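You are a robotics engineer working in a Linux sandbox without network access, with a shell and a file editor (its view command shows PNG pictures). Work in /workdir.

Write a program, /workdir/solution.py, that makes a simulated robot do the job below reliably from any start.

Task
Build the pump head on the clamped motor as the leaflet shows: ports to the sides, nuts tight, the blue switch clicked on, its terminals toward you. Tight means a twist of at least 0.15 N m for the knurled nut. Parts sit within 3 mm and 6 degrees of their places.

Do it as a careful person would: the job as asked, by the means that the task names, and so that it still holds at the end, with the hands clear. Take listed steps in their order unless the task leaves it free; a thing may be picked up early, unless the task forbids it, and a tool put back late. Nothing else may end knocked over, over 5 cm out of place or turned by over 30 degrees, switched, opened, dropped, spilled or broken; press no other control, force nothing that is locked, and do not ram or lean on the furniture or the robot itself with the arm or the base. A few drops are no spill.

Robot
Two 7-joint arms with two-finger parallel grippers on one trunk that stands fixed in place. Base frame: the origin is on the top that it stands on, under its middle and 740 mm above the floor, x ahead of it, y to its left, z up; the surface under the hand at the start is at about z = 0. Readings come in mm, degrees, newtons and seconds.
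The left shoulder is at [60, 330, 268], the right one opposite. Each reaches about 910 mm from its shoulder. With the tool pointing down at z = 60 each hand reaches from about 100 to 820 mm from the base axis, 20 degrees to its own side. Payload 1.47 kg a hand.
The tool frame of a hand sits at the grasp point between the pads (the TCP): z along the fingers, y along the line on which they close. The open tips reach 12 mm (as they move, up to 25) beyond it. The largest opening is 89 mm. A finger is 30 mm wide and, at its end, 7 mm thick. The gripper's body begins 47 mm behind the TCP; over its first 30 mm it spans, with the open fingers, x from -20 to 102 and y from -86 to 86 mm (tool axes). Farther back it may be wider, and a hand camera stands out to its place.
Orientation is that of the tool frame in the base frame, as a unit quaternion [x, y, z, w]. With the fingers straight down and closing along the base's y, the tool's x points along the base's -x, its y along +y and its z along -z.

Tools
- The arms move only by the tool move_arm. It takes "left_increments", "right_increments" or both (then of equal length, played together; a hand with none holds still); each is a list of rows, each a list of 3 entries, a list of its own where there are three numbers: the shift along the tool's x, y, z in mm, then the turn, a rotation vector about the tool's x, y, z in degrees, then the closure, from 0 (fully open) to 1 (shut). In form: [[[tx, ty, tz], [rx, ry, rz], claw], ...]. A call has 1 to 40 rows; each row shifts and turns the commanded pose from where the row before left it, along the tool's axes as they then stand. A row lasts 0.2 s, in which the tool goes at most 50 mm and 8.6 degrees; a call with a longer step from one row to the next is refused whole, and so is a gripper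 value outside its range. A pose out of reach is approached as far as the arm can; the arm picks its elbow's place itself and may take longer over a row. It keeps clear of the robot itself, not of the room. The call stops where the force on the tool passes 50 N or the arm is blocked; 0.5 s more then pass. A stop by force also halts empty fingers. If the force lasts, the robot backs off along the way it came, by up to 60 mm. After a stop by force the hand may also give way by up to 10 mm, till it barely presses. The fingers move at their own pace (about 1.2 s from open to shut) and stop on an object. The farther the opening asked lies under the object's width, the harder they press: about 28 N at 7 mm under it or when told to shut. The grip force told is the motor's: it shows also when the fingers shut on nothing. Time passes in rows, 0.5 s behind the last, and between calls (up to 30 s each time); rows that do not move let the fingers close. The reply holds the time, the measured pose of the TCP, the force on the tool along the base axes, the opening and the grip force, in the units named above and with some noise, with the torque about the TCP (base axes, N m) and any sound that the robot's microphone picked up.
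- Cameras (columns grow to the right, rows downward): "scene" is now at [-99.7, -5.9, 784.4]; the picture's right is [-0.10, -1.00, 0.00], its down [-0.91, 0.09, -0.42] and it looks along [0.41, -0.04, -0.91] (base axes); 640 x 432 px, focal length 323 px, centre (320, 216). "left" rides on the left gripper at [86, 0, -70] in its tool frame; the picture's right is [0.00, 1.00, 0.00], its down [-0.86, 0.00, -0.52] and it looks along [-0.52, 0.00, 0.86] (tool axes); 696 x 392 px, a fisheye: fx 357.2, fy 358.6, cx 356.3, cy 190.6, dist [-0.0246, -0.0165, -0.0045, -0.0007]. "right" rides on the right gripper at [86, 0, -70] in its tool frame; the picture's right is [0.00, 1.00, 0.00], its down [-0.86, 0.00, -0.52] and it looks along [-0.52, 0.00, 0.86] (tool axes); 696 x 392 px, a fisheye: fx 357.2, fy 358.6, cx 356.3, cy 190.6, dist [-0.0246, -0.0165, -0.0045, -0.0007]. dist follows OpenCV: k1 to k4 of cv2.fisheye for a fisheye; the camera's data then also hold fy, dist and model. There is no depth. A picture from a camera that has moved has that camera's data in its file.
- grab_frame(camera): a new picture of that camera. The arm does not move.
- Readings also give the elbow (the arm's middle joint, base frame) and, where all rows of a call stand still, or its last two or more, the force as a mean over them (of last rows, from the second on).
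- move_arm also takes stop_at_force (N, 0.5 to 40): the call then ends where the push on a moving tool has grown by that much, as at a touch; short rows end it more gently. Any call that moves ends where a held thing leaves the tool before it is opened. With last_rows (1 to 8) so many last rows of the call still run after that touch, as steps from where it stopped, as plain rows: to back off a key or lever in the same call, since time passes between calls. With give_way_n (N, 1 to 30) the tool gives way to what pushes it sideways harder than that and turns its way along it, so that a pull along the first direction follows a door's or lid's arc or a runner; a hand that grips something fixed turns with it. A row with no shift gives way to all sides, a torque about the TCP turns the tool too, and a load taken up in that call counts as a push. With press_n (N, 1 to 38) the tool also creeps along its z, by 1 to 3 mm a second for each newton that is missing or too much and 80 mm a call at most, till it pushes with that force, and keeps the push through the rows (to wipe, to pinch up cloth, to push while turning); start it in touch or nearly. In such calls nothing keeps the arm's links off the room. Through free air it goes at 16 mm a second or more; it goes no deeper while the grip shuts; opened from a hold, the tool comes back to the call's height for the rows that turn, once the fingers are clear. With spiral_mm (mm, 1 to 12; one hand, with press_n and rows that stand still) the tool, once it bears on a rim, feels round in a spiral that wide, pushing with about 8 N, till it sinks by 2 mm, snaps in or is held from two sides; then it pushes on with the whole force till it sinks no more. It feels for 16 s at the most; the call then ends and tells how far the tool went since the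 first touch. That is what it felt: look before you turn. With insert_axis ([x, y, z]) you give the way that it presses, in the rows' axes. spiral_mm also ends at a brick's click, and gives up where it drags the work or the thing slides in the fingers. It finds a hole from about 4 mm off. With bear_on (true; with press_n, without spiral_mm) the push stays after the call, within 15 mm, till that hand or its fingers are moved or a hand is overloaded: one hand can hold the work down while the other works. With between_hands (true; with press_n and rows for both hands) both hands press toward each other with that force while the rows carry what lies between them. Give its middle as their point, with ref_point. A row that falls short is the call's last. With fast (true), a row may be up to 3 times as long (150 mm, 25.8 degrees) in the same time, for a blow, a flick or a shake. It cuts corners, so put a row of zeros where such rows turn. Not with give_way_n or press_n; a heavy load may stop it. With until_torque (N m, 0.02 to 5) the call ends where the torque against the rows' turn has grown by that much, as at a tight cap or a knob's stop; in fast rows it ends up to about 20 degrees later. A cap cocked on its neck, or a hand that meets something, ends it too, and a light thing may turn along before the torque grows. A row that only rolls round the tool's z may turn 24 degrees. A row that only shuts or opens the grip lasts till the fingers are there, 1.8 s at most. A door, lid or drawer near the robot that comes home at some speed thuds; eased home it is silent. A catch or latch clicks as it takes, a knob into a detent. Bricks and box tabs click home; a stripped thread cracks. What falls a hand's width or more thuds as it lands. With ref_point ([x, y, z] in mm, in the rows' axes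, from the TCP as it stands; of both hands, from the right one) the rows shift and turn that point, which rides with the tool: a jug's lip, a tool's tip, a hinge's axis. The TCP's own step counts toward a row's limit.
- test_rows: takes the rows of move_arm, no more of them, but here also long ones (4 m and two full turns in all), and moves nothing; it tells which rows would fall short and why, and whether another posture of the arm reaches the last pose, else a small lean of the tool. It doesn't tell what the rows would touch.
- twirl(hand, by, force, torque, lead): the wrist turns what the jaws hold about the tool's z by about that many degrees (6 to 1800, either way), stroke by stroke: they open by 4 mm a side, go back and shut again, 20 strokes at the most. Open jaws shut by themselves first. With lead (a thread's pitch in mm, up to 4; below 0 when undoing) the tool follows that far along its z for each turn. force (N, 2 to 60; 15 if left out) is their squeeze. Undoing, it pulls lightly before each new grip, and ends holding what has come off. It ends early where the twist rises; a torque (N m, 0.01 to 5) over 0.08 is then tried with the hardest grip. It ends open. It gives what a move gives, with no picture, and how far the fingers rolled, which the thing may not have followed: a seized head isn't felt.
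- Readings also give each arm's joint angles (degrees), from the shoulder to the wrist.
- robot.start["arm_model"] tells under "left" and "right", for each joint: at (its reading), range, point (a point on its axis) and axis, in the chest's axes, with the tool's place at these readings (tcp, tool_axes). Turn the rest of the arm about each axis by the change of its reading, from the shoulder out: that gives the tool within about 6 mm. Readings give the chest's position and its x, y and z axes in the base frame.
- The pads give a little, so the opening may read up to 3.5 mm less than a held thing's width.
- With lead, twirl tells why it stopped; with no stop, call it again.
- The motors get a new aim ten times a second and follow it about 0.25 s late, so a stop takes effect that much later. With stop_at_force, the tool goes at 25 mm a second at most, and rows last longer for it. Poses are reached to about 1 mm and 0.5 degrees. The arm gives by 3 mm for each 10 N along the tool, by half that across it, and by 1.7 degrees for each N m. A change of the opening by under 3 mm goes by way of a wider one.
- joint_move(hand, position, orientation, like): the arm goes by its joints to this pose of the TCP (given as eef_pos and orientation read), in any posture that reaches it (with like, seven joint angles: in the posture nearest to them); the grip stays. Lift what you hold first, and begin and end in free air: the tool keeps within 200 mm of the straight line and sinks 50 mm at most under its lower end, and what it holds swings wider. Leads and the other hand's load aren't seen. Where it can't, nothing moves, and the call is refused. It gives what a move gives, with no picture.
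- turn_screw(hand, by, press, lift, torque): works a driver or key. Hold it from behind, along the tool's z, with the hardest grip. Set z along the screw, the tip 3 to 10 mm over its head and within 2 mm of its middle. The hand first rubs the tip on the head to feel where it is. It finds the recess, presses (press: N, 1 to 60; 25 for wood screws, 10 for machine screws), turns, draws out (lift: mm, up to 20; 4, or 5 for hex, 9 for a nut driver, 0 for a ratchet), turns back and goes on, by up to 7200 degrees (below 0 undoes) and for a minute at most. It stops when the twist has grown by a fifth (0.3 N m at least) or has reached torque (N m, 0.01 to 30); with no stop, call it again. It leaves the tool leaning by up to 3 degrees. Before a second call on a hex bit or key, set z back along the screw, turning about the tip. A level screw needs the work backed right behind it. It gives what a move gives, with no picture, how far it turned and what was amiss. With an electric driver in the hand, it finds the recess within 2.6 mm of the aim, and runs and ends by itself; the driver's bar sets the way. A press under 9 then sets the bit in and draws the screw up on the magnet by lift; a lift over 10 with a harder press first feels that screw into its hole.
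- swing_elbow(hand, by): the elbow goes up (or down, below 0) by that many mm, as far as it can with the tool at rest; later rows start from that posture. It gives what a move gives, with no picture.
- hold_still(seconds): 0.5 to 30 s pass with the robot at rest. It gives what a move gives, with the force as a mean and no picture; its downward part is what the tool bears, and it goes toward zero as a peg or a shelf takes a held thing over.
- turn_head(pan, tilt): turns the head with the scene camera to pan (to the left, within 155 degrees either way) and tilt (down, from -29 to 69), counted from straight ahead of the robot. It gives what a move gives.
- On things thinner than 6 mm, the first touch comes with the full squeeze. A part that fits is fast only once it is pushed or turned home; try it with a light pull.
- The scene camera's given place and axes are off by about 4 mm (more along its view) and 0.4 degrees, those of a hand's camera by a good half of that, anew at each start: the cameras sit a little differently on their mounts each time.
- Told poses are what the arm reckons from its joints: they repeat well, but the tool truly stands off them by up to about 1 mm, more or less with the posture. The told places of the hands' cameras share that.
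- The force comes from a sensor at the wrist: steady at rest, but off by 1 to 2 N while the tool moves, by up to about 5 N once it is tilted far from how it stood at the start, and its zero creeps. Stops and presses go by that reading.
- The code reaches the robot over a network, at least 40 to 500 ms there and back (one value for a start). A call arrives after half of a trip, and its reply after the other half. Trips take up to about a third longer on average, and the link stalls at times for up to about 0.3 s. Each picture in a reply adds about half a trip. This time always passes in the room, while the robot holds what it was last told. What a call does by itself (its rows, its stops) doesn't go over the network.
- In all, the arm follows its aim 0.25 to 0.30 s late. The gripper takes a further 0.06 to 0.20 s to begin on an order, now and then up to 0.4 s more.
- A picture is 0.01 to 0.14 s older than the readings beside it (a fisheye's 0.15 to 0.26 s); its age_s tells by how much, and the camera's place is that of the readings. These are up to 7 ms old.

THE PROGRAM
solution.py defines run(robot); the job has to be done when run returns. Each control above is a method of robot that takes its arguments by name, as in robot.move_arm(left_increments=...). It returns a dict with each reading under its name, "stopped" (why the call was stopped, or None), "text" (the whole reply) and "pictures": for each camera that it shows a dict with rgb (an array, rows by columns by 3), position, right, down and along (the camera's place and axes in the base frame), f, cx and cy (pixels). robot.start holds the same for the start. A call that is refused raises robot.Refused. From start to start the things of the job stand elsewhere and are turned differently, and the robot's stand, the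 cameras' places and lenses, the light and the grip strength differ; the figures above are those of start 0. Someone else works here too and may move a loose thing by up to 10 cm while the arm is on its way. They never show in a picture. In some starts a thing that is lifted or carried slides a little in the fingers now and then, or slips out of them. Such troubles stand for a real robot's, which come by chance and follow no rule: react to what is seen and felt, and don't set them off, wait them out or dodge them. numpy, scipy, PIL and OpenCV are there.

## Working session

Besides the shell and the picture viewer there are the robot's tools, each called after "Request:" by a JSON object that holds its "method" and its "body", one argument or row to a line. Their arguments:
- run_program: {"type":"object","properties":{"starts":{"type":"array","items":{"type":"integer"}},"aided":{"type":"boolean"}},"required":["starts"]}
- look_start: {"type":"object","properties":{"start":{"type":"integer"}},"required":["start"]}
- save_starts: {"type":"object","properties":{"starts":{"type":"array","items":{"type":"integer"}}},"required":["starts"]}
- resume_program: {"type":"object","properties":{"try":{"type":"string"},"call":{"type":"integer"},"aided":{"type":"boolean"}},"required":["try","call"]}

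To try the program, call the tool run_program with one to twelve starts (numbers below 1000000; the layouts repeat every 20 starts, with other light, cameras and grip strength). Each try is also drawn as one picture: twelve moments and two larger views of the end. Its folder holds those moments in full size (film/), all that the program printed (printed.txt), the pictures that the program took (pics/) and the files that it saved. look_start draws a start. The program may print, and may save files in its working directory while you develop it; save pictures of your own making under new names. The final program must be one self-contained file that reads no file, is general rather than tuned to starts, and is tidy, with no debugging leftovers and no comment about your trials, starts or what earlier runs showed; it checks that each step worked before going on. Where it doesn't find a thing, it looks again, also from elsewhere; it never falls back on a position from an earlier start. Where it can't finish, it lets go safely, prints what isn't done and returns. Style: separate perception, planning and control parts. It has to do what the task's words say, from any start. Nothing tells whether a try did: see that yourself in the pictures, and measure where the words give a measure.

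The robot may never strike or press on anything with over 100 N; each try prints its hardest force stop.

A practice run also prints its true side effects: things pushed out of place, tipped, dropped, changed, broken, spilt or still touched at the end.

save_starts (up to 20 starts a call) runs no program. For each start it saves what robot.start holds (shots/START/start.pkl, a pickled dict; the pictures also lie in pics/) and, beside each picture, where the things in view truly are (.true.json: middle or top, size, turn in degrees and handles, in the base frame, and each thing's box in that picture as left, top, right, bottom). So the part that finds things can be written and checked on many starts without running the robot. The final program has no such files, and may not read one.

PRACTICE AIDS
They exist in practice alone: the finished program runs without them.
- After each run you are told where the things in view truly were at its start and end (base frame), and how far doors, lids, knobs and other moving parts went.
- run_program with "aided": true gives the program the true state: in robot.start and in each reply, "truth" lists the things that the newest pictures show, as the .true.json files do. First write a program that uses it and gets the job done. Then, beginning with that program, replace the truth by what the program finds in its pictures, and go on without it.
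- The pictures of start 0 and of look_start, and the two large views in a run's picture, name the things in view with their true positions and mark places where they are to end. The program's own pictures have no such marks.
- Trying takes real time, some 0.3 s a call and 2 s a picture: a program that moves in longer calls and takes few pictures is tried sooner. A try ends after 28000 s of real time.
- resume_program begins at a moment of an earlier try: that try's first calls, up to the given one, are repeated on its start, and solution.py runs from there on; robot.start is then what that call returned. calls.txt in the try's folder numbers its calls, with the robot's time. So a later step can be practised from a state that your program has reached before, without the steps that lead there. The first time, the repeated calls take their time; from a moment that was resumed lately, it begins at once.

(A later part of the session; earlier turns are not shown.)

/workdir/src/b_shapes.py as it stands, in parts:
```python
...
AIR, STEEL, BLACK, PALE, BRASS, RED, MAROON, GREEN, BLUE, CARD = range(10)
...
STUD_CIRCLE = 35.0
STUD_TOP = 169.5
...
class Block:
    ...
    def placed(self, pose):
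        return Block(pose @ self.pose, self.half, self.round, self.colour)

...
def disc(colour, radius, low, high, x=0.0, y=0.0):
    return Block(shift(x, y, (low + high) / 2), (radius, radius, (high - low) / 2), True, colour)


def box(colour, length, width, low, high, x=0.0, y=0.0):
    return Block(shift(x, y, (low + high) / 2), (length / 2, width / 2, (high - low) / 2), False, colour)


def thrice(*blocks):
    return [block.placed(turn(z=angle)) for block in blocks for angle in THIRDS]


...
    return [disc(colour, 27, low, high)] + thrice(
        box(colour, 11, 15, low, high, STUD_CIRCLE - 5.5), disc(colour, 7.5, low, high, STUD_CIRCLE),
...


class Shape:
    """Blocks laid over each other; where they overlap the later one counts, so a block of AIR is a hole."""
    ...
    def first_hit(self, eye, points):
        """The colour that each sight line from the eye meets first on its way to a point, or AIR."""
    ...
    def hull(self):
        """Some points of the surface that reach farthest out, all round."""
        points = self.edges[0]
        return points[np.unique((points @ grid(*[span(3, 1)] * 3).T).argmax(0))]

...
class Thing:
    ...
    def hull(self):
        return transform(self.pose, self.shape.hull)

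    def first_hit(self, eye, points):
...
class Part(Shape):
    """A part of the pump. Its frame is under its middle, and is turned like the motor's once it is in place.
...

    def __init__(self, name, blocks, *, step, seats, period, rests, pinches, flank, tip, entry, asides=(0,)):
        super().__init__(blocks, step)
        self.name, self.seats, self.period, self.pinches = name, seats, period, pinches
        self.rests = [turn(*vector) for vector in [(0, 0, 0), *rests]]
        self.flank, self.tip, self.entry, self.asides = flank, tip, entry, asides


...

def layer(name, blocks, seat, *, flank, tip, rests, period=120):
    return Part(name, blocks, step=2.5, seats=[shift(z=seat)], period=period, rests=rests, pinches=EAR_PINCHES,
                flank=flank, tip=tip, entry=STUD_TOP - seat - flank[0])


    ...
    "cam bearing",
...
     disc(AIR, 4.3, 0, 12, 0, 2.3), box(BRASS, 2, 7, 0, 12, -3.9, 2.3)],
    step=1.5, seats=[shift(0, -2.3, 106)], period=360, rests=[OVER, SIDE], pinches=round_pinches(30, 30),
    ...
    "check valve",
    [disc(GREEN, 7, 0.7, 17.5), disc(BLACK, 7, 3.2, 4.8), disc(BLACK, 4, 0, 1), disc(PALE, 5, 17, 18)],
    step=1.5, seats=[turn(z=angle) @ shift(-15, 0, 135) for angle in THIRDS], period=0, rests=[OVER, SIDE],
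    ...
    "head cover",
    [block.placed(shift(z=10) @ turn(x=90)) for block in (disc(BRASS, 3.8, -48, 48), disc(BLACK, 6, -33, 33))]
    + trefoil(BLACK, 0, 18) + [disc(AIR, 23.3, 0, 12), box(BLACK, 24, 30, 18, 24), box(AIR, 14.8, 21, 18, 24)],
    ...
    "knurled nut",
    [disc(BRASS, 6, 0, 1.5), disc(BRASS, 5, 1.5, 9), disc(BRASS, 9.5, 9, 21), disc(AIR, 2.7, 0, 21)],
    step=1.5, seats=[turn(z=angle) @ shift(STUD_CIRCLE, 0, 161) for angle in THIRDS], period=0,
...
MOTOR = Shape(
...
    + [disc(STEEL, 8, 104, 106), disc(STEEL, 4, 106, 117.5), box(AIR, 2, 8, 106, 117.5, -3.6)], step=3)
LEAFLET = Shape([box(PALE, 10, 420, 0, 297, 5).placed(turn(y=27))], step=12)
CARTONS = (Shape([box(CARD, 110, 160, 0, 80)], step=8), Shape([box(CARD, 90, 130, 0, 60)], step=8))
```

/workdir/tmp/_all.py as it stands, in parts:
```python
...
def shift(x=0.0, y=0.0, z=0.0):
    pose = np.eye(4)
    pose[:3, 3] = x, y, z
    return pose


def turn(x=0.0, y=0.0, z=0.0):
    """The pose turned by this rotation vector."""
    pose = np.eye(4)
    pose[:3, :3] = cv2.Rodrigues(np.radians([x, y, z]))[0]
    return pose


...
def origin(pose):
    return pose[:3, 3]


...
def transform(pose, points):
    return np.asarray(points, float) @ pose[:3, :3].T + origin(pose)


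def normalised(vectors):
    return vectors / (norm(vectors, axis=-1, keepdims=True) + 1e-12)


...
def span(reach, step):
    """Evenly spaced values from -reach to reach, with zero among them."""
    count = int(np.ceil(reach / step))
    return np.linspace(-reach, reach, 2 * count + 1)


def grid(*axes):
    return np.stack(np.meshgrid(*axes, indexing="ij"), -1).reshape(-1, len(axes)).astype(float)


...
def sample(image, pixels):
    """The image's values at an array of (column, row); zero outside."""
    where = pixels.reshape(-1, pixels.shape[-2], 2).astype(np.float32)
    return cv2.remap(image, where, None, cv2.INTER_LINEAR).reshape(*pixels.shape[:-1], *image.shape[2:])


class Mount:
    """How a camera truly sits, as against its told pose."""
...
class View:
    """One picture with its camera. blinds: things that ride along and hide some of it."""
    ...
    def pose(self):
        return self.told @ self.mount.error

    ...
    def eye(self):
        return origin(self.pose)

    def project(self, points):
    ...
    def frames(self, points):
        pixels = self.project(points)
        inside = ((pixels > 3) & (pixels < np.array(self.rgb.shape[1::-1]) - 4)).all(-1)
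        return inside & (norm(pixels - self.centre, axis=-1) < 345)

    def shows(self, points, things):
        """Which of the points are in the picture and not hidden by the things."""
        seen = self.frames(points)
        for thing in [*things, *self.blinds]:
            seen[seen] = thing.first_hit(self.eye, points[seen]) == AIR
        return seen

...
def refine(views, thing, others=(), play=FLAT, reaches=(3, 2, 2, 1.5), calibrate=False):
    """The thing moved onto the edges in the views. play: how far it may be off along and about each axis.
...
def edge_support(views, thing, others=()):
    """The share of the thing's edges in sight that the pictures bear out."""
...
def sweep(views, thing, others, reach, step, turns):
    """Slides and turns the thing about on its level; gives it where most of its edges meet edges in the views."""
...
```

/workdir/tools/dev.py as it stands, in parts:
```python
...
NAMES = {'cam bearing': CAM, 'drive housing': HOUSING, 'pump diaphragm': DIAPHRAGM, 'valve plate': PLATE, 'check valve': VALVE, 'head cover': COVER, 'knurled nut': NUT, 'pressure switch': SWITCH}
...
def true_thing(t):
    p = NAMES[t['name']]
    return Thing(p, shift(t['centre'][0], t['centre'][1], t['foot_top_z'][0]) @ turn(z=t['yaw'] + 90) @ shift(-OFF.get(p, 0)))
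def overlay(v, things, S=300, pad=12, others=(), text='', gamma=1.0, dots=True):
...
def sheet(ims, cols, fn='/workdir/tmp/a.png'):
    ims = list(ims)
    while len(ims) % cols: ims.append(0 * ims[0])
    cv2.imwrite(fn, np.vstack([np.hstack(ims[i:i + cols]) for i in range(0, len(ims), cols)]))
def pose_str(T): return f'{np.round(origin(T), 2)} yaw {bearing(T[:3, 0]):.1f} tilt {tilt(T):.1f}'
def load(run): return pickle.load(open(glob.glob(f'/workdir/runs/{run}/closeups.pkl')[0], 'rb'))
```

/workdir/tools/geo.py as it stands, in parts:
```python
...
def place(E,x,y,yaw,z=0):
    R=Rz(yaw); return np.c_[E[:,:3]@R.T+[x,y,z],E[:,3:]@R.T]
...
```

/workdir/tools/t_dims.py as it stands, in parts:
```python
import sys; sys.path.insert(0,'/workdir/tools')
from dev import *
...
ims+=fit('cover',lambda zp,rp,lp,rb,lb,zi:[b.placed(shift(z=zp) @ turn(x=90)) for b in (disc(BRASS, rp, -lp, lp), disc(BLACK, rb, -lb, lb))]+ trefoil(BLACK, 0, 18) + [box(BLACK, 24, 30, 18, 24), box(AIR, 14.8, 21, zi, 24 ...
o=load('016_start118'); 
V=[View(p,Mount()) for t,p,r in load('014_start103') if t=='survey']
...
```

View /workdir/tmp/a.png

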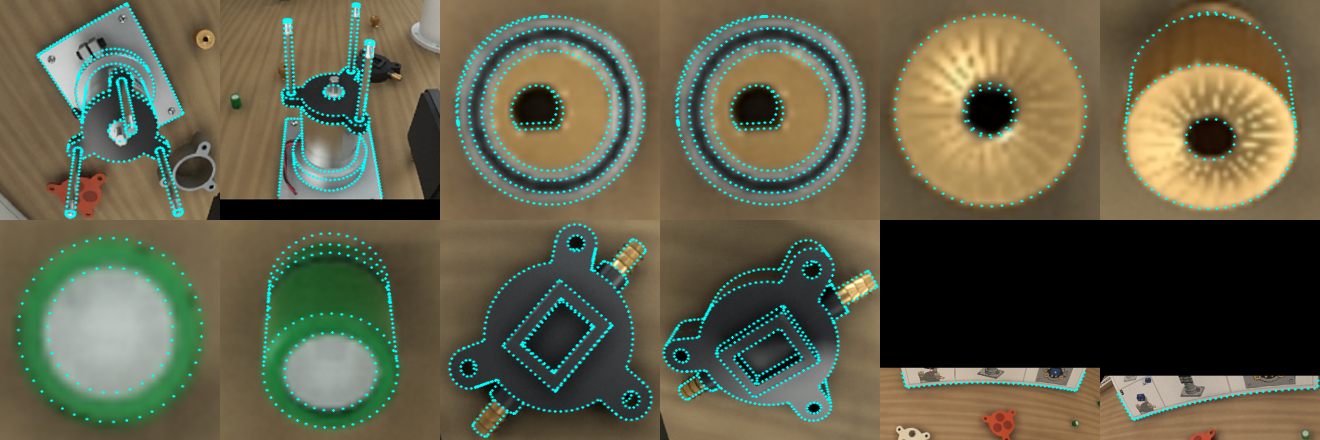

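```bash
cd /workdir && python3 - <<'E'
s=open('src/b_shapes.py').read()
s=s.replace("""[disc(STEEL, 15, 0, 12), disc(BLACK, 13.5, 11.5, 12), disc(STEEL, 11.5, 11.5, 12), disc(BRASS, 10, 0, 12),
     disc(AIR, 4.4, 0, 12, 0, 2.3), box(BRASS, 2, 7, 0, 12, -4.4, 2.3)]""","""[disc(STEEL, 15.1, 0, 12), disc(BLACK, 13.3, 11.5, 12), disc(STEEL, 11.3, 11.5, 12), disc(BRASS, 9.7, 0, 12),
     disc(AIR, 4.3, 0, 12, 0, 2.3), box(BRASS, 2, 7, 0, 12, -3.9, 2.3)]""")
s=s.replace("[disc(GREEN, 7, 0, 18), disc(BLACK, 7, 3.3, 4.7), disc(BLACK, 4, 0, 1), disc(PALE, 5, 17, 18)]","[disc(GREEN, 7, 0.7, 17.5), disc(BLACK, 7, 3.2, 4.8), disc(BLACK, 4, 0, 1), disc(PALE, 5, 17, 18)]")
s=s.replace("shift(z=9) @ turn(x=90)) for block in (disc(BRASS, 4.2, -48, 48), disc(BLACK, 6, -33, 33))","shift(z=10) @ turn(x=90)) for block in (disc(BRASS, 3.8, -48, 48), disc(BLACK, 6, -33, 33))")
s=s.replace("disc(BRASS, 9.6, 9, 21), disc(AIR, 2.6, 0, 21)","disc(BRASS, 9.5, 9, 21), disc(AIR, 2.7, 0, 21)")
s=s.replace("""[box(STEEL, 100, 130, 0, 8), disc(STEEL, 35, 8, 30), box(STEEL, 30, 20, 8, 30, 0, -44), disc(STEEL, 26, 30, 98)]
    + trefoil(BLACK, 98, 104) + thrice(disc(STEEL, 2.5, 98, STUD_TOP, STUD_CIRCLE))""","""[box(STEEL, 99.6, 129.6, 0, 8), disc(STEEL, 37, 8, 28), box(STEEL, 22, 18, 8, 28, 0, -43), disc(STEEL, 27, 28, 96)]
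    + trefoil(BLACK, 96, 104, pierced=False) + thrice(disc(STEEL, 2.5, 104, STUD_TOP, STUD_CIRCLE))""")
s=s.replace("box(AIR, 2, 8, 106, 117.5, -4)","box(AIR, 2, 8, 106, 117.5, -3.6)")
s=s.replace('''def trefoil(colour, low, high):
    """The outline that all layers of the head share: a disc with three pierced ears."""''','''def trefoil(colour, low, high, pierced=True):
    """The outline that all layers of the head share: a disc with three ears."""''').replace("disc(AIR, 3.05, low, high, STUD_CIRCLE))","disc(AIR if pierced else colour, 3.05, low, high, STUD_CIRCLE))")
open('src/b_shapes.py','w').write(s)
E
cat > tools/t_col.py <<'E'
import sys; sys.path.insert(0,'/workdir/tools')
from dev import *
import collections
S=collections.defaultdict(list); CN='AIR STEEL BLACK PALE BRASS RED MAROON GREEN BLUE'.split(); G=[]
for f in sorted(glob.glob('runs/01[45]_*/closeups.pkl')):
    for tag,p,r in pickle.load(open(f,'rb')):
        if tag!='survey': continue
        v=View(p,Mount()); G.append(v.grain)
        for t in r['truth']:
            if t['name'] not in NAMES: continue
            T=true_thing(t)
            if not v.frames(T.hull).all() or v.project(T.middle)[1]>220: continue
            pts=T.middle+grid(span(T.shape.radius,1.5),span(T.shape.radius,1.5),[0]); pts=v.eye+(pts-v.eye)*1.3
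            c=T.first_hit(v.eye,pts); tn=sample(v.tones,v.project(pts))
            for k in set(c):
                if (c==k).sum()>8: S[(T.shape.name if k else '',CN[k])].append(np.median(tn[c==k],0))
print('grain',np.percentile(G,[0,50,100]))
for k in sorted(S): print(k,len(S[k]),*np.percentile(S[k],[4,50,96],axis=0).T)
E
python3 tools/t_col.py
```

```text
grain [1.71 2.89 3.64]
('', 'AIR') 558 [0.18 0.22 0.25] [-0.42 -0.38 -0.34] [-0.34 -0.17  0.02]
('cam bearing', 'BLACK') 52 [0.06 0.12 0.21] [-0.35 -0.21 -0.13] [-0.42 -0.17  0.31]
('cam bearing', 'BRASS') 52 [0.16 0.23 0.27] [-0.49 -0.43 -0.33] [-0.34  0.01  0.48]
('cam bearing', 'STEEL') 52 [0.1  0.14 0.2 ] [-0.36 -0.25 -0.19] [-0.49 -0.23  0.1 ]
('check valve', 'BLACK') 38 [-0.81 -0.26  0.13] [-0.85 -0.66 -0.4 ] [-0.91 -0.7  -0.39]
('check valve', 'GREEN') 149 [-0.43 -0.17  0.01] [-0.69 -0.49 -0.37] [-0.67 -0.4  -0.13]
('check valve', 'PALE') 149 [-0.22 -0.05  0.09] [-0.42 -0.24 -0.17] [-0.33  0.05  0.23]
('diaphragm', 'MAROON') 43 [0.77 0.83 0.88] [-0.46 -0.38 -0.32] [-0.18 -0.01  0.15]
('diaphragm', 'PALE') 9 [0.31 0.74 0.84] [-0.53 -0.44 -0.38] [-0.58 -0.39  0.  ]
('diaphragm', 'RED') 43 [0.76 0.81 0.86] [-0.48 -0.44 -0.38] [0.05 0.17 0.28]
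('drive housing', 'STEEL') 46 [0.06 0.12 0.17] [-0.27 -0.2  -0.11] [-0.62 -0.4  -0.17]
('head cover', 'BLACK') 45 [0.04 0.06 0.08] [-0.13 -0.09 -0.07] [-1.15 -0.89 -0.33]
('head cover', 'BRASS') 45 [0.23 0.26 0.29] [-0.53 -0.48 -0.39] [-0.4  -0.1   0.06]
('knurled nut', 'BRASS') 142 [0.22 0.29 0.37] [-0.66 -0.54 -0.46] [-0.29 -0.02  0.31]
('pressure switch', 'BLUE') 44 [-0.33 -0.23 -0.14] [0.25 0.35 0.41] [-0.5  -0.18 -0.01]
('pressure switch', 'BRASS') 37 [0.05 0.23 0.26] [-0.45 -0.39  0.01] [-0.82 -0.3   0.24]
('pressure switch', 'PALE') 1 [0.17 0.17 0.17] [-0.25 -0.25 -0.25] [-0.79 -0.79 -0.79]
('pressure switch', 'STEEL') 44 [-0.3  -0.08  0.  ] [0.01 0.13 0.35] [-0.26 -0.06  0.34]
('valve plate', 'PALE') 37 [0.07 0.08 0.09] [-0.23 -0.22 -0.21] [0.12 0.24 0.37]
```

```bash
cd /workdir && cat > tools/t_mos.py <<'E'
import sys; sys.path.insert(0,'/workdir/tools')
from dev import *
o=load('014_start100'); V=[View(p,Mount()) for t,p,r in o if t=='survey']
MAST=Thing(Shape([disc(STEEL,45,0,40),box(BLACK,110,50,40,110,5),disc(BLACK,22,110,800,-10)],6),np.eye(4))
B=Thing(Shape([disc(PALE,63,0,12),disc(PALE,48,12,200)],6),shift(60,330))
ims=[overlay(V[2],[Thing(Shape(MAST.shape.blocks[:2],5),np.eye(4))],S=330,pad=40),overlay(V[6],[Thing(Shape(MAST.shape.blocks[:2],5),np.eye(4))],S=330,pad=40),overlay(V[1],[B],S=330,pad=10),overlay(View(o[0][1],Mount()),[Thing(Shape(MAST.shape.blocks[:2],5),np.eye(4)),MAST],S=330,pad=60)]
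ims+=[cv2.resize(V[i].rgb[...,::-1],(660,330))[:,j:j+330] for i in (1,2) for j in (0,330)]
sheet(ims,4)
E
python3 tools/t_mos.py
```

```text
(no output)
```

View /workdir/tmp/a.png

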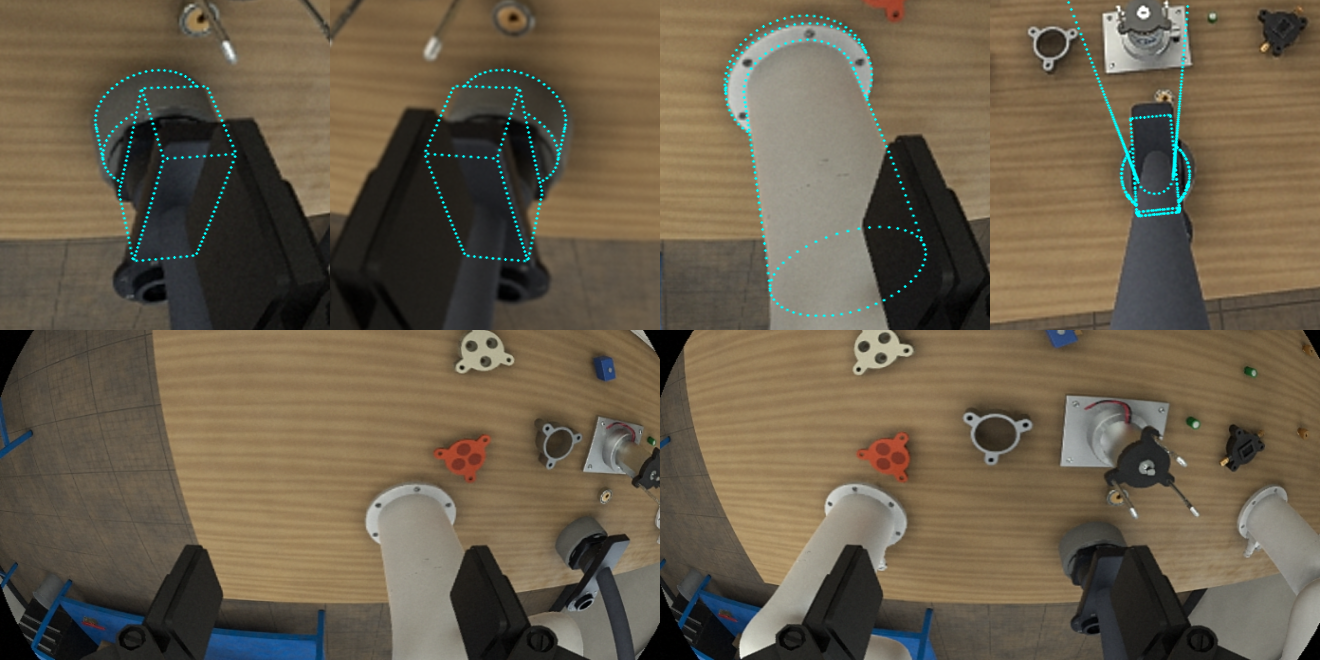

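```bash
cd /workdir && cat > tools/t_mos.py <<'E'
import sys; sys.path.insert(0,'/workdir/tools')
from dev import *
o=load('014_start100'); V=[View(p,Mount()) for t,p,r in o if t=='survey']
def section(v,f,a,b,S=400,g=50):
    A,B=np.meshgrid(np.linspace(*a,S),np.linspace(*b[::-1],S)); im=sample(np.ascontiguousarray(v.rgb[...,::-1]),v.project(f(A,B))); im=(255*(im/255.)**.5).astype(np.uint8)
    for x in range(-400,400,g):
        u=int((x-a[0])/(a[1]-a[0])*S); cv2.line(im,(u,0),(u,S),(0,160,160),1); cv2.putText(im,str(x),(u,12),0,.4,(255,0,0))
        u=int((b[1]-x)/(b[1]-b[0])*S); cv2.line(im,(0,u),(S,u),(0,160,160),1); cv2.putText(im,str(x),(0,u),0,.4,(255,0,0))
    return im
ims=[section(V[1],lambda A,B:np.stack([A,0*A+22,B],-1),(-150,150),(0,300))]
o=load('016_start118'); ims+=[cv2.resize(o[i][1]['rgb'][:,a:a+392,::-1],(400,400)) for i,a in ((5,0),(7,304))]
sheet(ims,3)
E
python3 tools/t_mos.py
```

```text
(no output)
```

View /workdir/tmp/a.png

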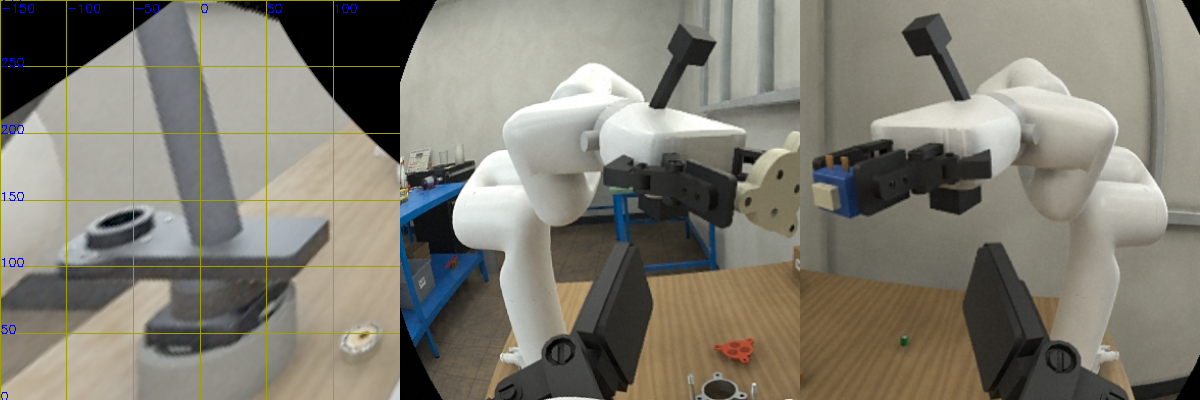

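```bash
cd /workdir && python3 - <<'E'
s=open('src/b_shapes.py').read()
s=s.rstrip('\n')+'''

ARM_BASES = {"left": np.array([60.0, 330, 0]), "right": np.array([60.0, -330, 0])}
ROBOT_STAND = [Thing(Shape([disc(PALE, 63, 0, 8), disc(PALE, 48, 8, 300)], step=20), shift(*base))
               for base in ARM_BASES.values()]
ROBOT_STAND.append(Thing(Shape([disc(STEEL, 46, 0, 50), disc(BLACK, 32, 50, 90), box(BLACK, 174, 50, 90, 107, -19),
                                disc(BLACK, 17, 0, 300).placed(shift(z=100) @ turn(y=-12))], step=20), np.eye(4)))
WIDEST = 88.7
CAMERA_PLACE = np.array([85.7, 0, -70.1])
CAMERA_IN_TOOL = shift(*CAMERA_PLACE) @ turn(y=-31.17) @ turn(z=90)


def tip_reach(gap):
    """How far the fingertips stand beyond the TCP at this opening."""
    return np.sqrt(55 ** 2 - ((gap - 18) / 2) ** 2) - 29.8


def finger_shape(gap):
    """The fingers as far as the hand's own camera sees them."""
    tip = tip_reach(gap)
    finger = box(BLACK, 32, 11, tip - 50, tip + 1, 0, gap / 2 + 5), box(BLACK, 36, 40, -75, tip - 37, 0, gap / 2 + 20)
    return Shape([block.placed(turn(z=angle)) for block in finger for angle in (0, 180)], step=20)


def hand_spheres(gap):
    """The hand and the wrist as rows of (x, y, z, radius) in the tool's frame."""
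    tip, pad = tip_reach(gap), gap / 2
    finger = np.vstack([
        grid(span(11.5, 4.6), [pad + 3.5], tip - np.arange(3.5, 45, 6), [3.5]),
        grid([-14, 14], [pad + 1, pad + 6], [tip - 1], [1]),
        grid([-5, 5], [pad + 8], tip - np.array([17, 25, 33]), [4]),
        *(grid([-12, 0, 12], [pad + out], [tip - back], [8]) for out, back in ((11, 46), (19, 54), (27, 62), (33, 75))),
        [(0, 25, -102, 30), (0, 15, -130, 38)]])
    middle = [(0, 0, -72, 20), (*CAMERA_PLACE, 21), (62, 0, -92, 12), (0, 0, -170, 46), (0, 0, -215, 48)]
    wrist = [(*transform(turn(z=angle), [76, 0, -247]), 50) for angle in range(0, 360, 45)]
    return np.vstack([finger, finger * [1, -1, 1, 1], middle, wrist])


'''
open('src/b_shapes.py','w').write(s)
E
cat > src/d_finding.py <<'E'
def ramp(values, none, full):
    return np.clip((values - none) / (full - none), 0, 1)


def likeness(tones, colour):
    """How well the tones agree with the colour, from 0 to 1."""
    red, blue, light = np.moveaxis(tones, -1, 0)
    if colour in (RED, MAROON):
        return ramp(red, 0.42, 0.6)
    if colour == GREEN:
        return ramp(red, 0.1, -0.1) * ramp(red + blue, -0.22, -0.4)
    if colour == BLUE:
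        return ramp(blue - red, 0.15, 0.35) * ramp(blue, 0, 0.15)
    if colour == BRASS:
        return np.maximum(ramp(blue, -0.42, -0.52), ramp(light, 0.15, 0.35) * ramp(blue, -0.25, -0.35)) * ramp(
            abs(red - 0.28), 0.25, 0.15)
    grey = ramp(blue, -0.34, -0.24) * ramp(blue, 0.2, 0.1) * ramp(red, 0.24, 0.16)
    if colour == PALE:
        return ramp(blue, -0.5, -0.35) * ramp(blue, 0.1, 0) * ramp(red, 0.19, 0.13) * ramp(light, -0.5, -0.1)
    if colour == BLACK:
        return np.maximum(grey * ramp(light, 0, -0.5), ramp(light, -0.7, -1.1))
    return grey


def colour_support(views, thing, others):
    """How well the thing's colours are borne out, less what of its main colour lies just outside of it."""
    radius, expected, tones = thing.shape.radius, [], []
    for view in views:
        ahead = normalised(thing.middle - view.eye)
        across = normalised(np.cross(ahead, view.pose[:3, 1]))
        offsets = grid(*[span(1.15 * radius, radius / 11)] * 2)
        points = thing.middle + offsets[norm(offsets, axis=1) < 1.2 * radius] @ [across, np.cross(ahead, across)]
        points = points[view.shows(points - radius * normalised(points - view.eye), others)]
        if len(points):
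            expected.append(thing.first_hit(view.eye, points + radius * normalised(points - view.eye)))
            tones.append(sample(view.tones, view.project(points)))
    if not expected or not np.concatenate(expected).any():
        return 0.0
    expected, tones = np.concatenate(expected), np.concatenate(tones)
    colours, counts = np.unique(expected[expected != AIR], return_counts=True)
    inside = np.average([likeness(tones[expected == colour], colour).mean() for colour in colours], weights=counts ** 0.5)
    outside = likeness(tones[expected == AIR], colours[counts.argmax()]).sum() / max(1, (expected == AIR).sum())
    return inside - 0.7 * outside


@dataclass(eq=False)
class Sighting:
    thing: Thing
    edges: float
    colours: float

    @property
    def score(self):
        return self.edges + 0.4 * self.colours

    @property
    def sure(self):
        return self.edges > 0.36 and self.colours > 0.2 and self.score > 0.6


def judge(views, thing, others):
    return Sighting(thing, edge_support(views, thing, others), colour_support(views, thing, others))


def best_views(views, point, radius, others, count):
    """The views that show the most of the surroundings of a point, and from nearest."""
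    points = point + grid(*[span(0.7 * radius, radius)] * 2, [0])
    worth = [view.shows(points, others).mean() ** 2 / norm(view.eye - point) for view in views]
    return [views[i] for i in np.argsort(worth)[::-1][:count] if worth[i] > 0.4 * max(worth)]


def resting(shape, rest, place):
    """The shape with its middle over the place and its lowest point at the place's height."""
    thing = Thing(shape, rest)
    return Thing(shape, shift(*(place - [*thing.middle[:2], thing.hull[:, 2].min()])) @ rest)


def identify(views, part, place, others, thorough):
    """The likeliest way in which the part lies at about this place. Not thorough, it is content with a good one."""
    views = best_views(views, place + part.middle, part.radius, others, 2)
    if not views:
        return None
    pixel = norm(views[0].eye - place) / views[0].focal[0]
    best = None
    for rest in part.rests:
        period = part.period if abs(rest[2, 2]) > 0.99 else 360
        turns = np.arange(0, period, np.clip(250 / part.radius, 6, 15)) if period else [0]
        thing = sweep(views, resting(part, rest, place), others, 6 + part.radius / 6, max(1, 1.5 * pixel), turns)
        sighting = judge(views, refine(views, thing, others), others)
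        best = sighting if best is None or sighting.score > best.score + 0.01 else best
        if best.score > 0.85 and not thorough:
            break
    return best


class ColourMap:
    """What the views show on a level patch of the room, to suggest where a part may lie."""
    CELL = 3.0

    def __init__(self, views, centre, reach, others):
        xs, ys = (np.arange(-half, half, self.CELL) for half in reach)
        self.size, self.places = (len(xs), len(ys)), centre + grid(xs, ys, [0])
        points = self.places + [0, 0, 12]
        self.layers = []
        for view in views:
            cells = np.flatnonzero(view.shows(points, others))
            pixels = view.project(points).reshape(*self.size, 2)
            sharpness = (view.focal[0] / norm(points[cells] - view.eye, axis=1)) ** 4
            self.layers.append((cells, sample(view.tones, pixels).reshape(-1, 3)[cells], sharpness))

    def suggest(self, part, count):
        """The places where most of the part's colour lies by itself."""
        found, weight = np.zeros(len(self.places)), np.full(len(self.places), 1e-3)
        for cells, tones, sharpness in self.layers:
            found[cells] += sharpness * likeness(tones, part.colour)
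            weight[cells] += sharpness
        found = (found / weight).reshape(self.size).astype(np.float32)
        width = 0.4 * part.radius / self.CELL
        lump = cv2.GaussianBlur(found, (0, 0), width) - cv2.GaussianBlur(found, (0, 0), 2.5 * width)
        peaks = np.flatnonzero((lump == cv2.dilate(lump, np.ones((int(3 * width) | 1,) * 2))) & (lump > 0.04))
        return self.places[peaks[np.argsort(-lump.flat[peaks])[:count]]]


def spot(views, wanted, centre, reach, others):
    """Sightings of the wanted parts (part: number) that lie on the level of the centre, within reach of it."""
    colour_map = ColourMap(views, centre, reach, others)
    sightings = [identify(views, part, place, others, thorough=False)
                 for part, number in wanted.items() for place in colour_map.suggest(part, number + 4)]
    kept = []
    for sighting in sorted(filter(None, sightings), key=lambda s: -s.score - s.thing.shape.radius / 200):
        thing = sighting.thing
        apart = all(norm(thing.middle - s.thing.middle) > 0.8 * max(thing.shape.radius, s.thing.shape.radius)
                    for s in kept)
        if sighting.score > 0.5 and apart and sum(s.thing.shape is thing.shape for s in kept) < wanted[thing.shape]:
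            kept.append(sighting)
    return kept


def find_fixture(views, shape, centre, reach, others=()):
    """A large thing that stands on the table about square to the robot, or None."""
    best, support = None, 0.3
    for view in views[:2]:
        for offset in grid(*[span(reach - 80, 160) if reach > 80 else [0]] * 2, [0]):
            thing = sweep([view], Thing(shape, shift(*(centre + offset))), others, 80, 5, span(18, 450 / shape.radius))
            near = [view, *best_views([v for v in views if v is not view], thing.middle, shape.radius, others, 3)]
            if edge_support([view], thing, others) > 0.25:
                thing = refine(near, thing, others, reaches=(6, 4, 3, 2))
                if edge_support(near, thing, others) > support:
                    best, support = thing, edge_support(near, thing, others)
    return best


E
python3 - <<'E'
s=open('/workdir/src/b_shapes.py').read()
s=s.replace("def __init__(self, name, blocks, *, step,","def __init__(self, name, colour, blocks, *, step,").replace("self.name, self.seats, self.period, self.pinches = name, seats, period, pinches","self.name, self.colour, self.seats, self.period, self.pinches = name, colour, seats, period, pinches")
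s=s.replace("def layer(name, blocks,","def layer(name, colour, blocks,").replace("return Part(name, blocks,","return Part(name, colour, blocks,")
for n,c in (("cam bearing","STEEL"),("drive housing","STEEL"),("diaphragm","RED"),("valve plate","PALE"),("check valve","GREEN"),("head cover","BLACK"),("knurled nut","BRASS"),("pressure switch","BLUE")):
    s=s.replace(f'"{n}",',f'"{n}", {c},')
open('/workdir/src/b_shapes.py','w').write(s)
E
cat >> tools/dev.py <<'E'
def hand_view(p, r, mount=None):
    v = View(p, mount or Mount())
    if p.get('dist') is not None: v.blinds = [Thing(finger_shape(r[r['side'] + '_finger_gap']), v.told @ inv(CAMERA_IN_TOOL))]
    return v
E
cat > tools/t_fix.py <<'E'
import sys; sys.path.insert(0,'/workdir/tools')
from dev import *
res={}
for f in sorted(glob.glob('runs/01[45]_*/closeups.pkl')):
    o=pickle.load(open(f,'rb')); V=[hand_view(p,r) for t,p,r in o[:9]]; t0=time.time()
    M=find_fixture(V[:1]+V[:1]+V[1:],MOTOR,np.array([300,0,0.]),240); t1=time.time()
    L=find_fixture(V,LEAFLET,origin(M.pose)+[200,0,0],160,[M])
    C=[find_fixture(V,c,origin(M.pose)+[400,y,0],80,[M,L]) for c,y in zip(CARTONS,(490,-490))]
    print(f[14:17],pose_str(M.pose),round(edge_support(V,M),2),'|',pose_str(L.pose),round(edge_support(V[:1],L),2),[(t['centre'][:2],t['yaw']+90) for t in o[0][2]['truth'] if t['name']=='leaflet'],[c and origin(c.pose).round() for c in C],round(t1-t0),round(time.time()-t1),flush=True)
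    res[f]=M.pose,L.pose,[c and c.pose for c in C]
pickle.dump(res,open('tmp/fix.pkl','wb'))
sheet([overlay(V[0],L,S=400)],1)
E
python3 tools/t_fix.py
```

```text
100 [203.95  -0.73   0.  ] yaw -0.1 tilt 0.0 0.3 | [432.45  11.62   0.  ] yaw -7.4 tilt 0.0 0.71 [] [array([585., 476.,   0.]), array([ 607., -500.,    0.])] 15 5
101 [301.98 151.66   0.  ] yaw -0.0 tilt 0.0 0.49 | [490.93 149.3    0.  ] yaw -1.8 tilt 0.0 0.47 [([583.0, 147.0], -2.0)] [array([690., 632.,   0.]), array([ 708., -356.,    0.])] 13 5
102 [301.18 151.05   0.  ] yaw -0.2 tilt 0.0 0.46 | [518.37 138.52   0.  ] yaw -14.0 tilt 0.0 0.73 [] [None, array([ 699., -345.,    0.])] 14 5
103 [300.34 -47.19   0.  ] yaw 0.1 tilt 0.0 0.38 | [510.36  52.11   0.  ] yaw 2.9 tilt 0.0 0.71 [] [array([686., 434.,   0.]), array([ 698., -537.,    0.])] 16 5
104 [252.99 150.41   0.  ] yaw -0.2 tilt 0.0 0.29 | [468.17 151.42   0.  ] yaw 5.6 tilt 0.0 0.39 [([563.0, 161.0], 6.0)] [array([637., 626.,   0.]), array([ 659., -349.,    0.])] 16 5Traceback (most recent call last):
  File "/workdir/tools/t_fix.py", line 7, in <module>
    L=find_fixture(V,LEAFLET,origin(M.pose)+[200,0,0],160,[M])
                                    ^^^^^^
AttributeError: 'NoneType' object has no attribute 'pose'
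```

```bash
cd /workdir && cat > tools/t_leaf.py <<'E'
import sys; sys.path.insert(0,'/workdir/tools')
from dev import *
ims=[]
for i in (3,9):
    s=pickle.load(open(f'shots/{i}/start.pkl','rb')); V=[View(s['pictures'][k],Mount()) for k in ('scene','left','right')]
    c={3:shift(595,51)@turn(z=3),9:shift(611,28)@turn(z=1)}[i]
    for v in V:
        A,B=np.meshgrid(np.linspace(-130,130,330),np.linspace(290,-20,400))
        y=210 if v.eye[1]>origin(c)[1] else -210
        im=sample(np.ascontiguousarray(v.rgb[...,::-1]),v.project(transform(c,np.stack([A,0*A+y,B],-1))))
        for x in (-96,0,50,96): u=int((x+130)/260*330); cv2.line(im,(u,0),(u,400),(0,200,200))
        for z in (0,265): u=int((290-z)/310*400); cv2.line(im,(0,u),(330,u),(0,200,200))
        ims.append(im)
    ims.append(cv2.resize(overlay(V[0],Thing(LEAFLET,c@shift(-96)),S=400),(330,400)))
sheet(ims,4)
E
python3 tools/t_leaf.py
```

```text
(no output)
```

View /workdir/tmp/a.png

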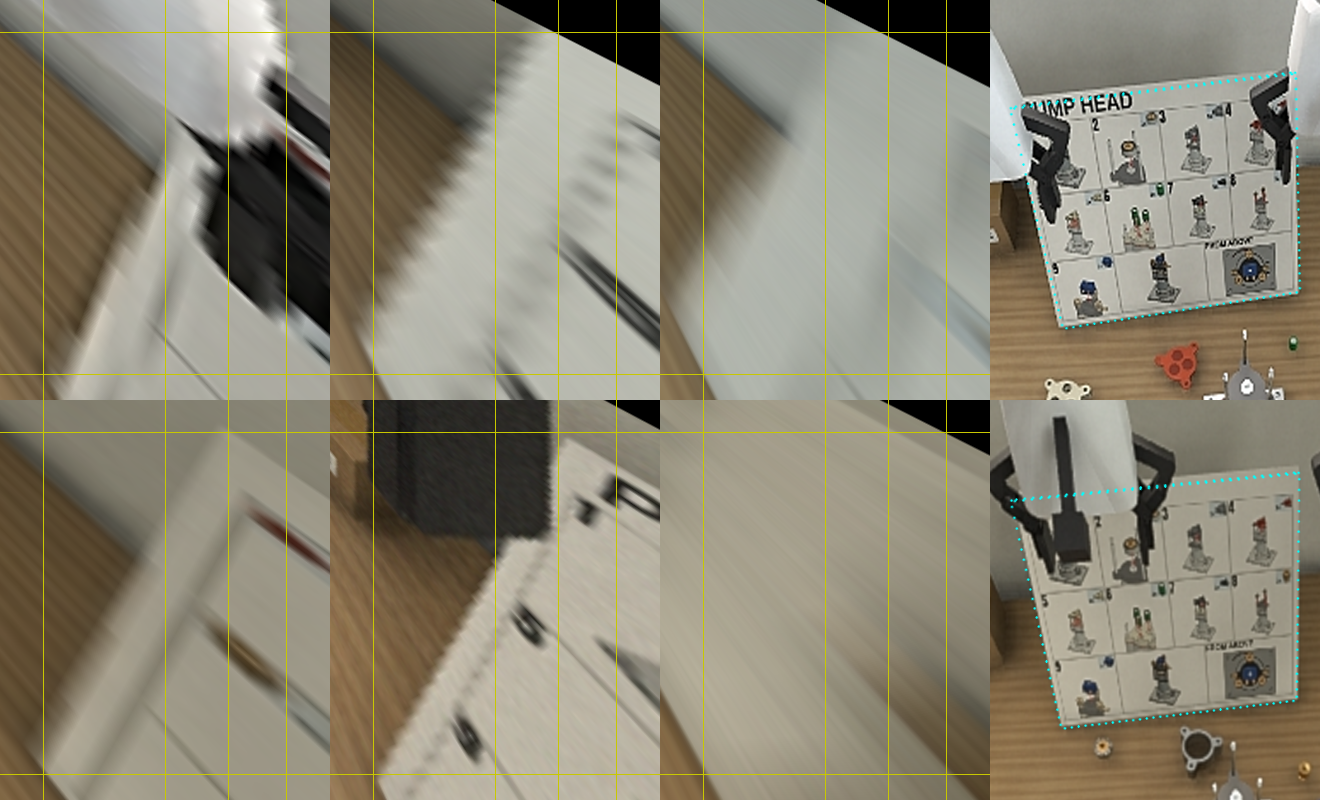

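```bash
cd /workdir && python3 - <<'E'
s=open('src/b_shapes.py').read()
s=s.replace("box(PALE, 10, 420, 0, 297, 5).placed(turn(y=27))","box(PALE, 1, 420, 0, 304).placed(turn(y=30))")
open('src/b_shapes.py','w').write(s)
s=open('src/d_finding.py').read()
s=s.replace('''    def suggest(self, part, count):
        """The places where most of the part's colour lies by itself."""''','''    def suggest(self, colour, radius, count):
        """The places where a patch of this colour and about this radius stands out most."""''').replace("likeness(tones, part.colour)","likeness(tones, colour)").replace("width = 0.4 * part.radius / self.CELL","width = 0.4 * radius / self.CELL")
s=s.replace("""    sightings = [identify(views, part, place, others, thorough=False)
                 for part, number in wanted.items() for place in colour_map.suggest(part, number + 4)]""","""    sightings = [identify(views, part, place, others, thorough=False) for part, number in wanted.items()
                 for place in colour_map.suggest(part.colour, part.radius, number + 4)]""")
s=s[:s.index("def find_fixture")]+'''def find_fixture(views, shape, places, reach, others):
    """A large thing that stands on the table near one of the places, about square to the robot; or None."""
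    best, support = None, 0.25
    for place in places:
        near = best_views(views, place + shape.middle / 2, shape.radius, others, 4)
        if near:
            thing = sweep(near, Thing(shape, shift(*place)), others, reach, 4, span(18, 500 / shape.radius))
            thing = refine(near, thing, others, reaches=(6, 4, 3, 2))
            if edge_support(near, thing, others) > support:
                best, support = thing, edge_support(near, thing, others)
    return best


def find_motor(views):
    places = ColourMap(views, *TABLE, ROBOT_STAND).suggest(STEEL, 90, 6)
    return find_fixture(views, MOTOR, places, 56, ROBOT_STAND)


def find_furnishings(views, motor):
    """The leaflet and the cartons, which are not to be touched. They stand somewhere beyond the motor."""
    others = [motor, *ROBOT_STAND]
    found = [find_fixture(views, LEAFLET, [transform(motor.pose, [210, 0, 0])], 160, others)]
    for shape, side in zip(CARTONS, (1, -1)):
        found.append(find_fixture(views, shape, [transform(motor.pose, [390, 480 * side, 0])], 80, others))
    return found


'''
s=s.replace("def ramp(","TABLE = np.array([340.0, 0, 0]), (470, 840)\n\n\ndef ramp(",1)
open('src/d_finding.py','w').write(s)
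s=open('tools/t_fix.py').read()
s=s.replace("find_fixture(V[:1]+V[:1]+V[1:],MOTOR,np.array([300,0,0.]),240)","find_motor(V)").replace("L=find_fixture(V,LEAFLET,origin(M.pose)+[200,0,0],160,[M])","L,*C=find_furnishings(V,M)")
s='\n'.join(l for l in s.split('\n') if not l.startswith(('    C=','sheet')))
open('tools/t_fix.py','w').write(s)
E
export OMP_NUM_THREADS=1; python3 tools/t_fix.py | sed 's/tilt 0.0//g; s/array//g; s/  */ /g'
```

```text
100 [197.09 -0.56 0. ] yaw 0.1 0.46 | [415.72 15.59 0. ] yaw -8.2 0.58 [] [([585., 476., 0.]), ([ 605., -499., 0.])] 19 5
101 [302.09 152.12 0. ] yaw -0.0 0.49 | [491.71 148.1 0. ] yaw -1.7 0.63 [([583.0, 147.0], -2.0)] [([688., 632., 0.]), ([ 708., -356., 0.])] 13 3
102 [301.43 150.85 0. ] yaw -0.1 0.45 | [504.3 141.16 0. ] yaw -14.4 0.79 [] [([684., 629., 0.]), ([ 699., -345., 0.])] 14 3
103 [300.49 -50.21 0. ] yaw 0.1 0.4 | [500.61 51.52 0. ] yaw 2.8 0.81 [] [([686., 434., 0.]), ([ 697., -538., 0.])] 10 3
104 [248.42 150.83 0. ] yaw -0.2 0.48 | [468.72 152.06 0. ] yaw 5.7 0.79 [([563.0, 161.0], 6.0)] [([637., 626., 0.]), ([ 657., -349., 0.])] 15 3
105 [299.84 -46.54 0. ] yaw -0.4 0.36 | [533.18 -97.66 0. ] yaw -4.7 0.76 [] [([699., 431., 0.]), ([ 700., -552., 0.])] 11 3
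106 [300.23 48.23 0. ] yaw 0.2 0.38 | [502.04 137.76 0. ] yaw -2.3 0.63 [] [([694., 538., 0.]), ([ 711., -451., 0.])] 13 4
108 [250.6 154.33 0. ] yaw -0.5 0.39 | [461.76 215.25 0. ] yaw 1.6 0.85 [([561.0, 217.0], 1.0)] [([657., 684., 0.]), ([ 646., -348., 0.])] 13 3
109 [301.36 -51.36 0. ] yaw -0.0 0.48 | [520.18 23.35 0. ] yaw 1.3 0.68 [] [([695., 432., 0.]), ([ 702., -557., 0.])] 13 4
117 [299.82 3.22 0. ] yaw -0.1 0.3 | [526.59 -4.66 0. ] yaw -0.2 0.78 [] [([698., 480., 0.]), ([ 713., -504., 0.])] 13 5
118 [302.55 51.9 0. ] yaw -0.1 0.48 | [509.4 75.53 0. ] yaw -10.0 0.73 [] [([682., 526., 0.]), ([ 693., -454., 0.])] 16 5
119 [299.31 98.77 0. ] yaw -0.1 0.38 | [516.6 94.71 0. ] yaw 7.8 0.8 [] [([703., 591., 0.]), ([ 708., -393., 0.])] 14 4
123 [303.07 -47.26 0. ] yaw 0.2 0.35 | [501.8 48.19 0. ] yaw 2.7 0.75 [] [([694., 434., 0.]), ([ 699., -549., 0.])] 13 5
125 [299.66 -46.06 0. ] yaw 0.0 0.45 | [529.63 -92.52 0. ] yaw -3.8 0.77 [] [([689., 436., 0.]), ([ 703., -544., 0.])] 12 5
```

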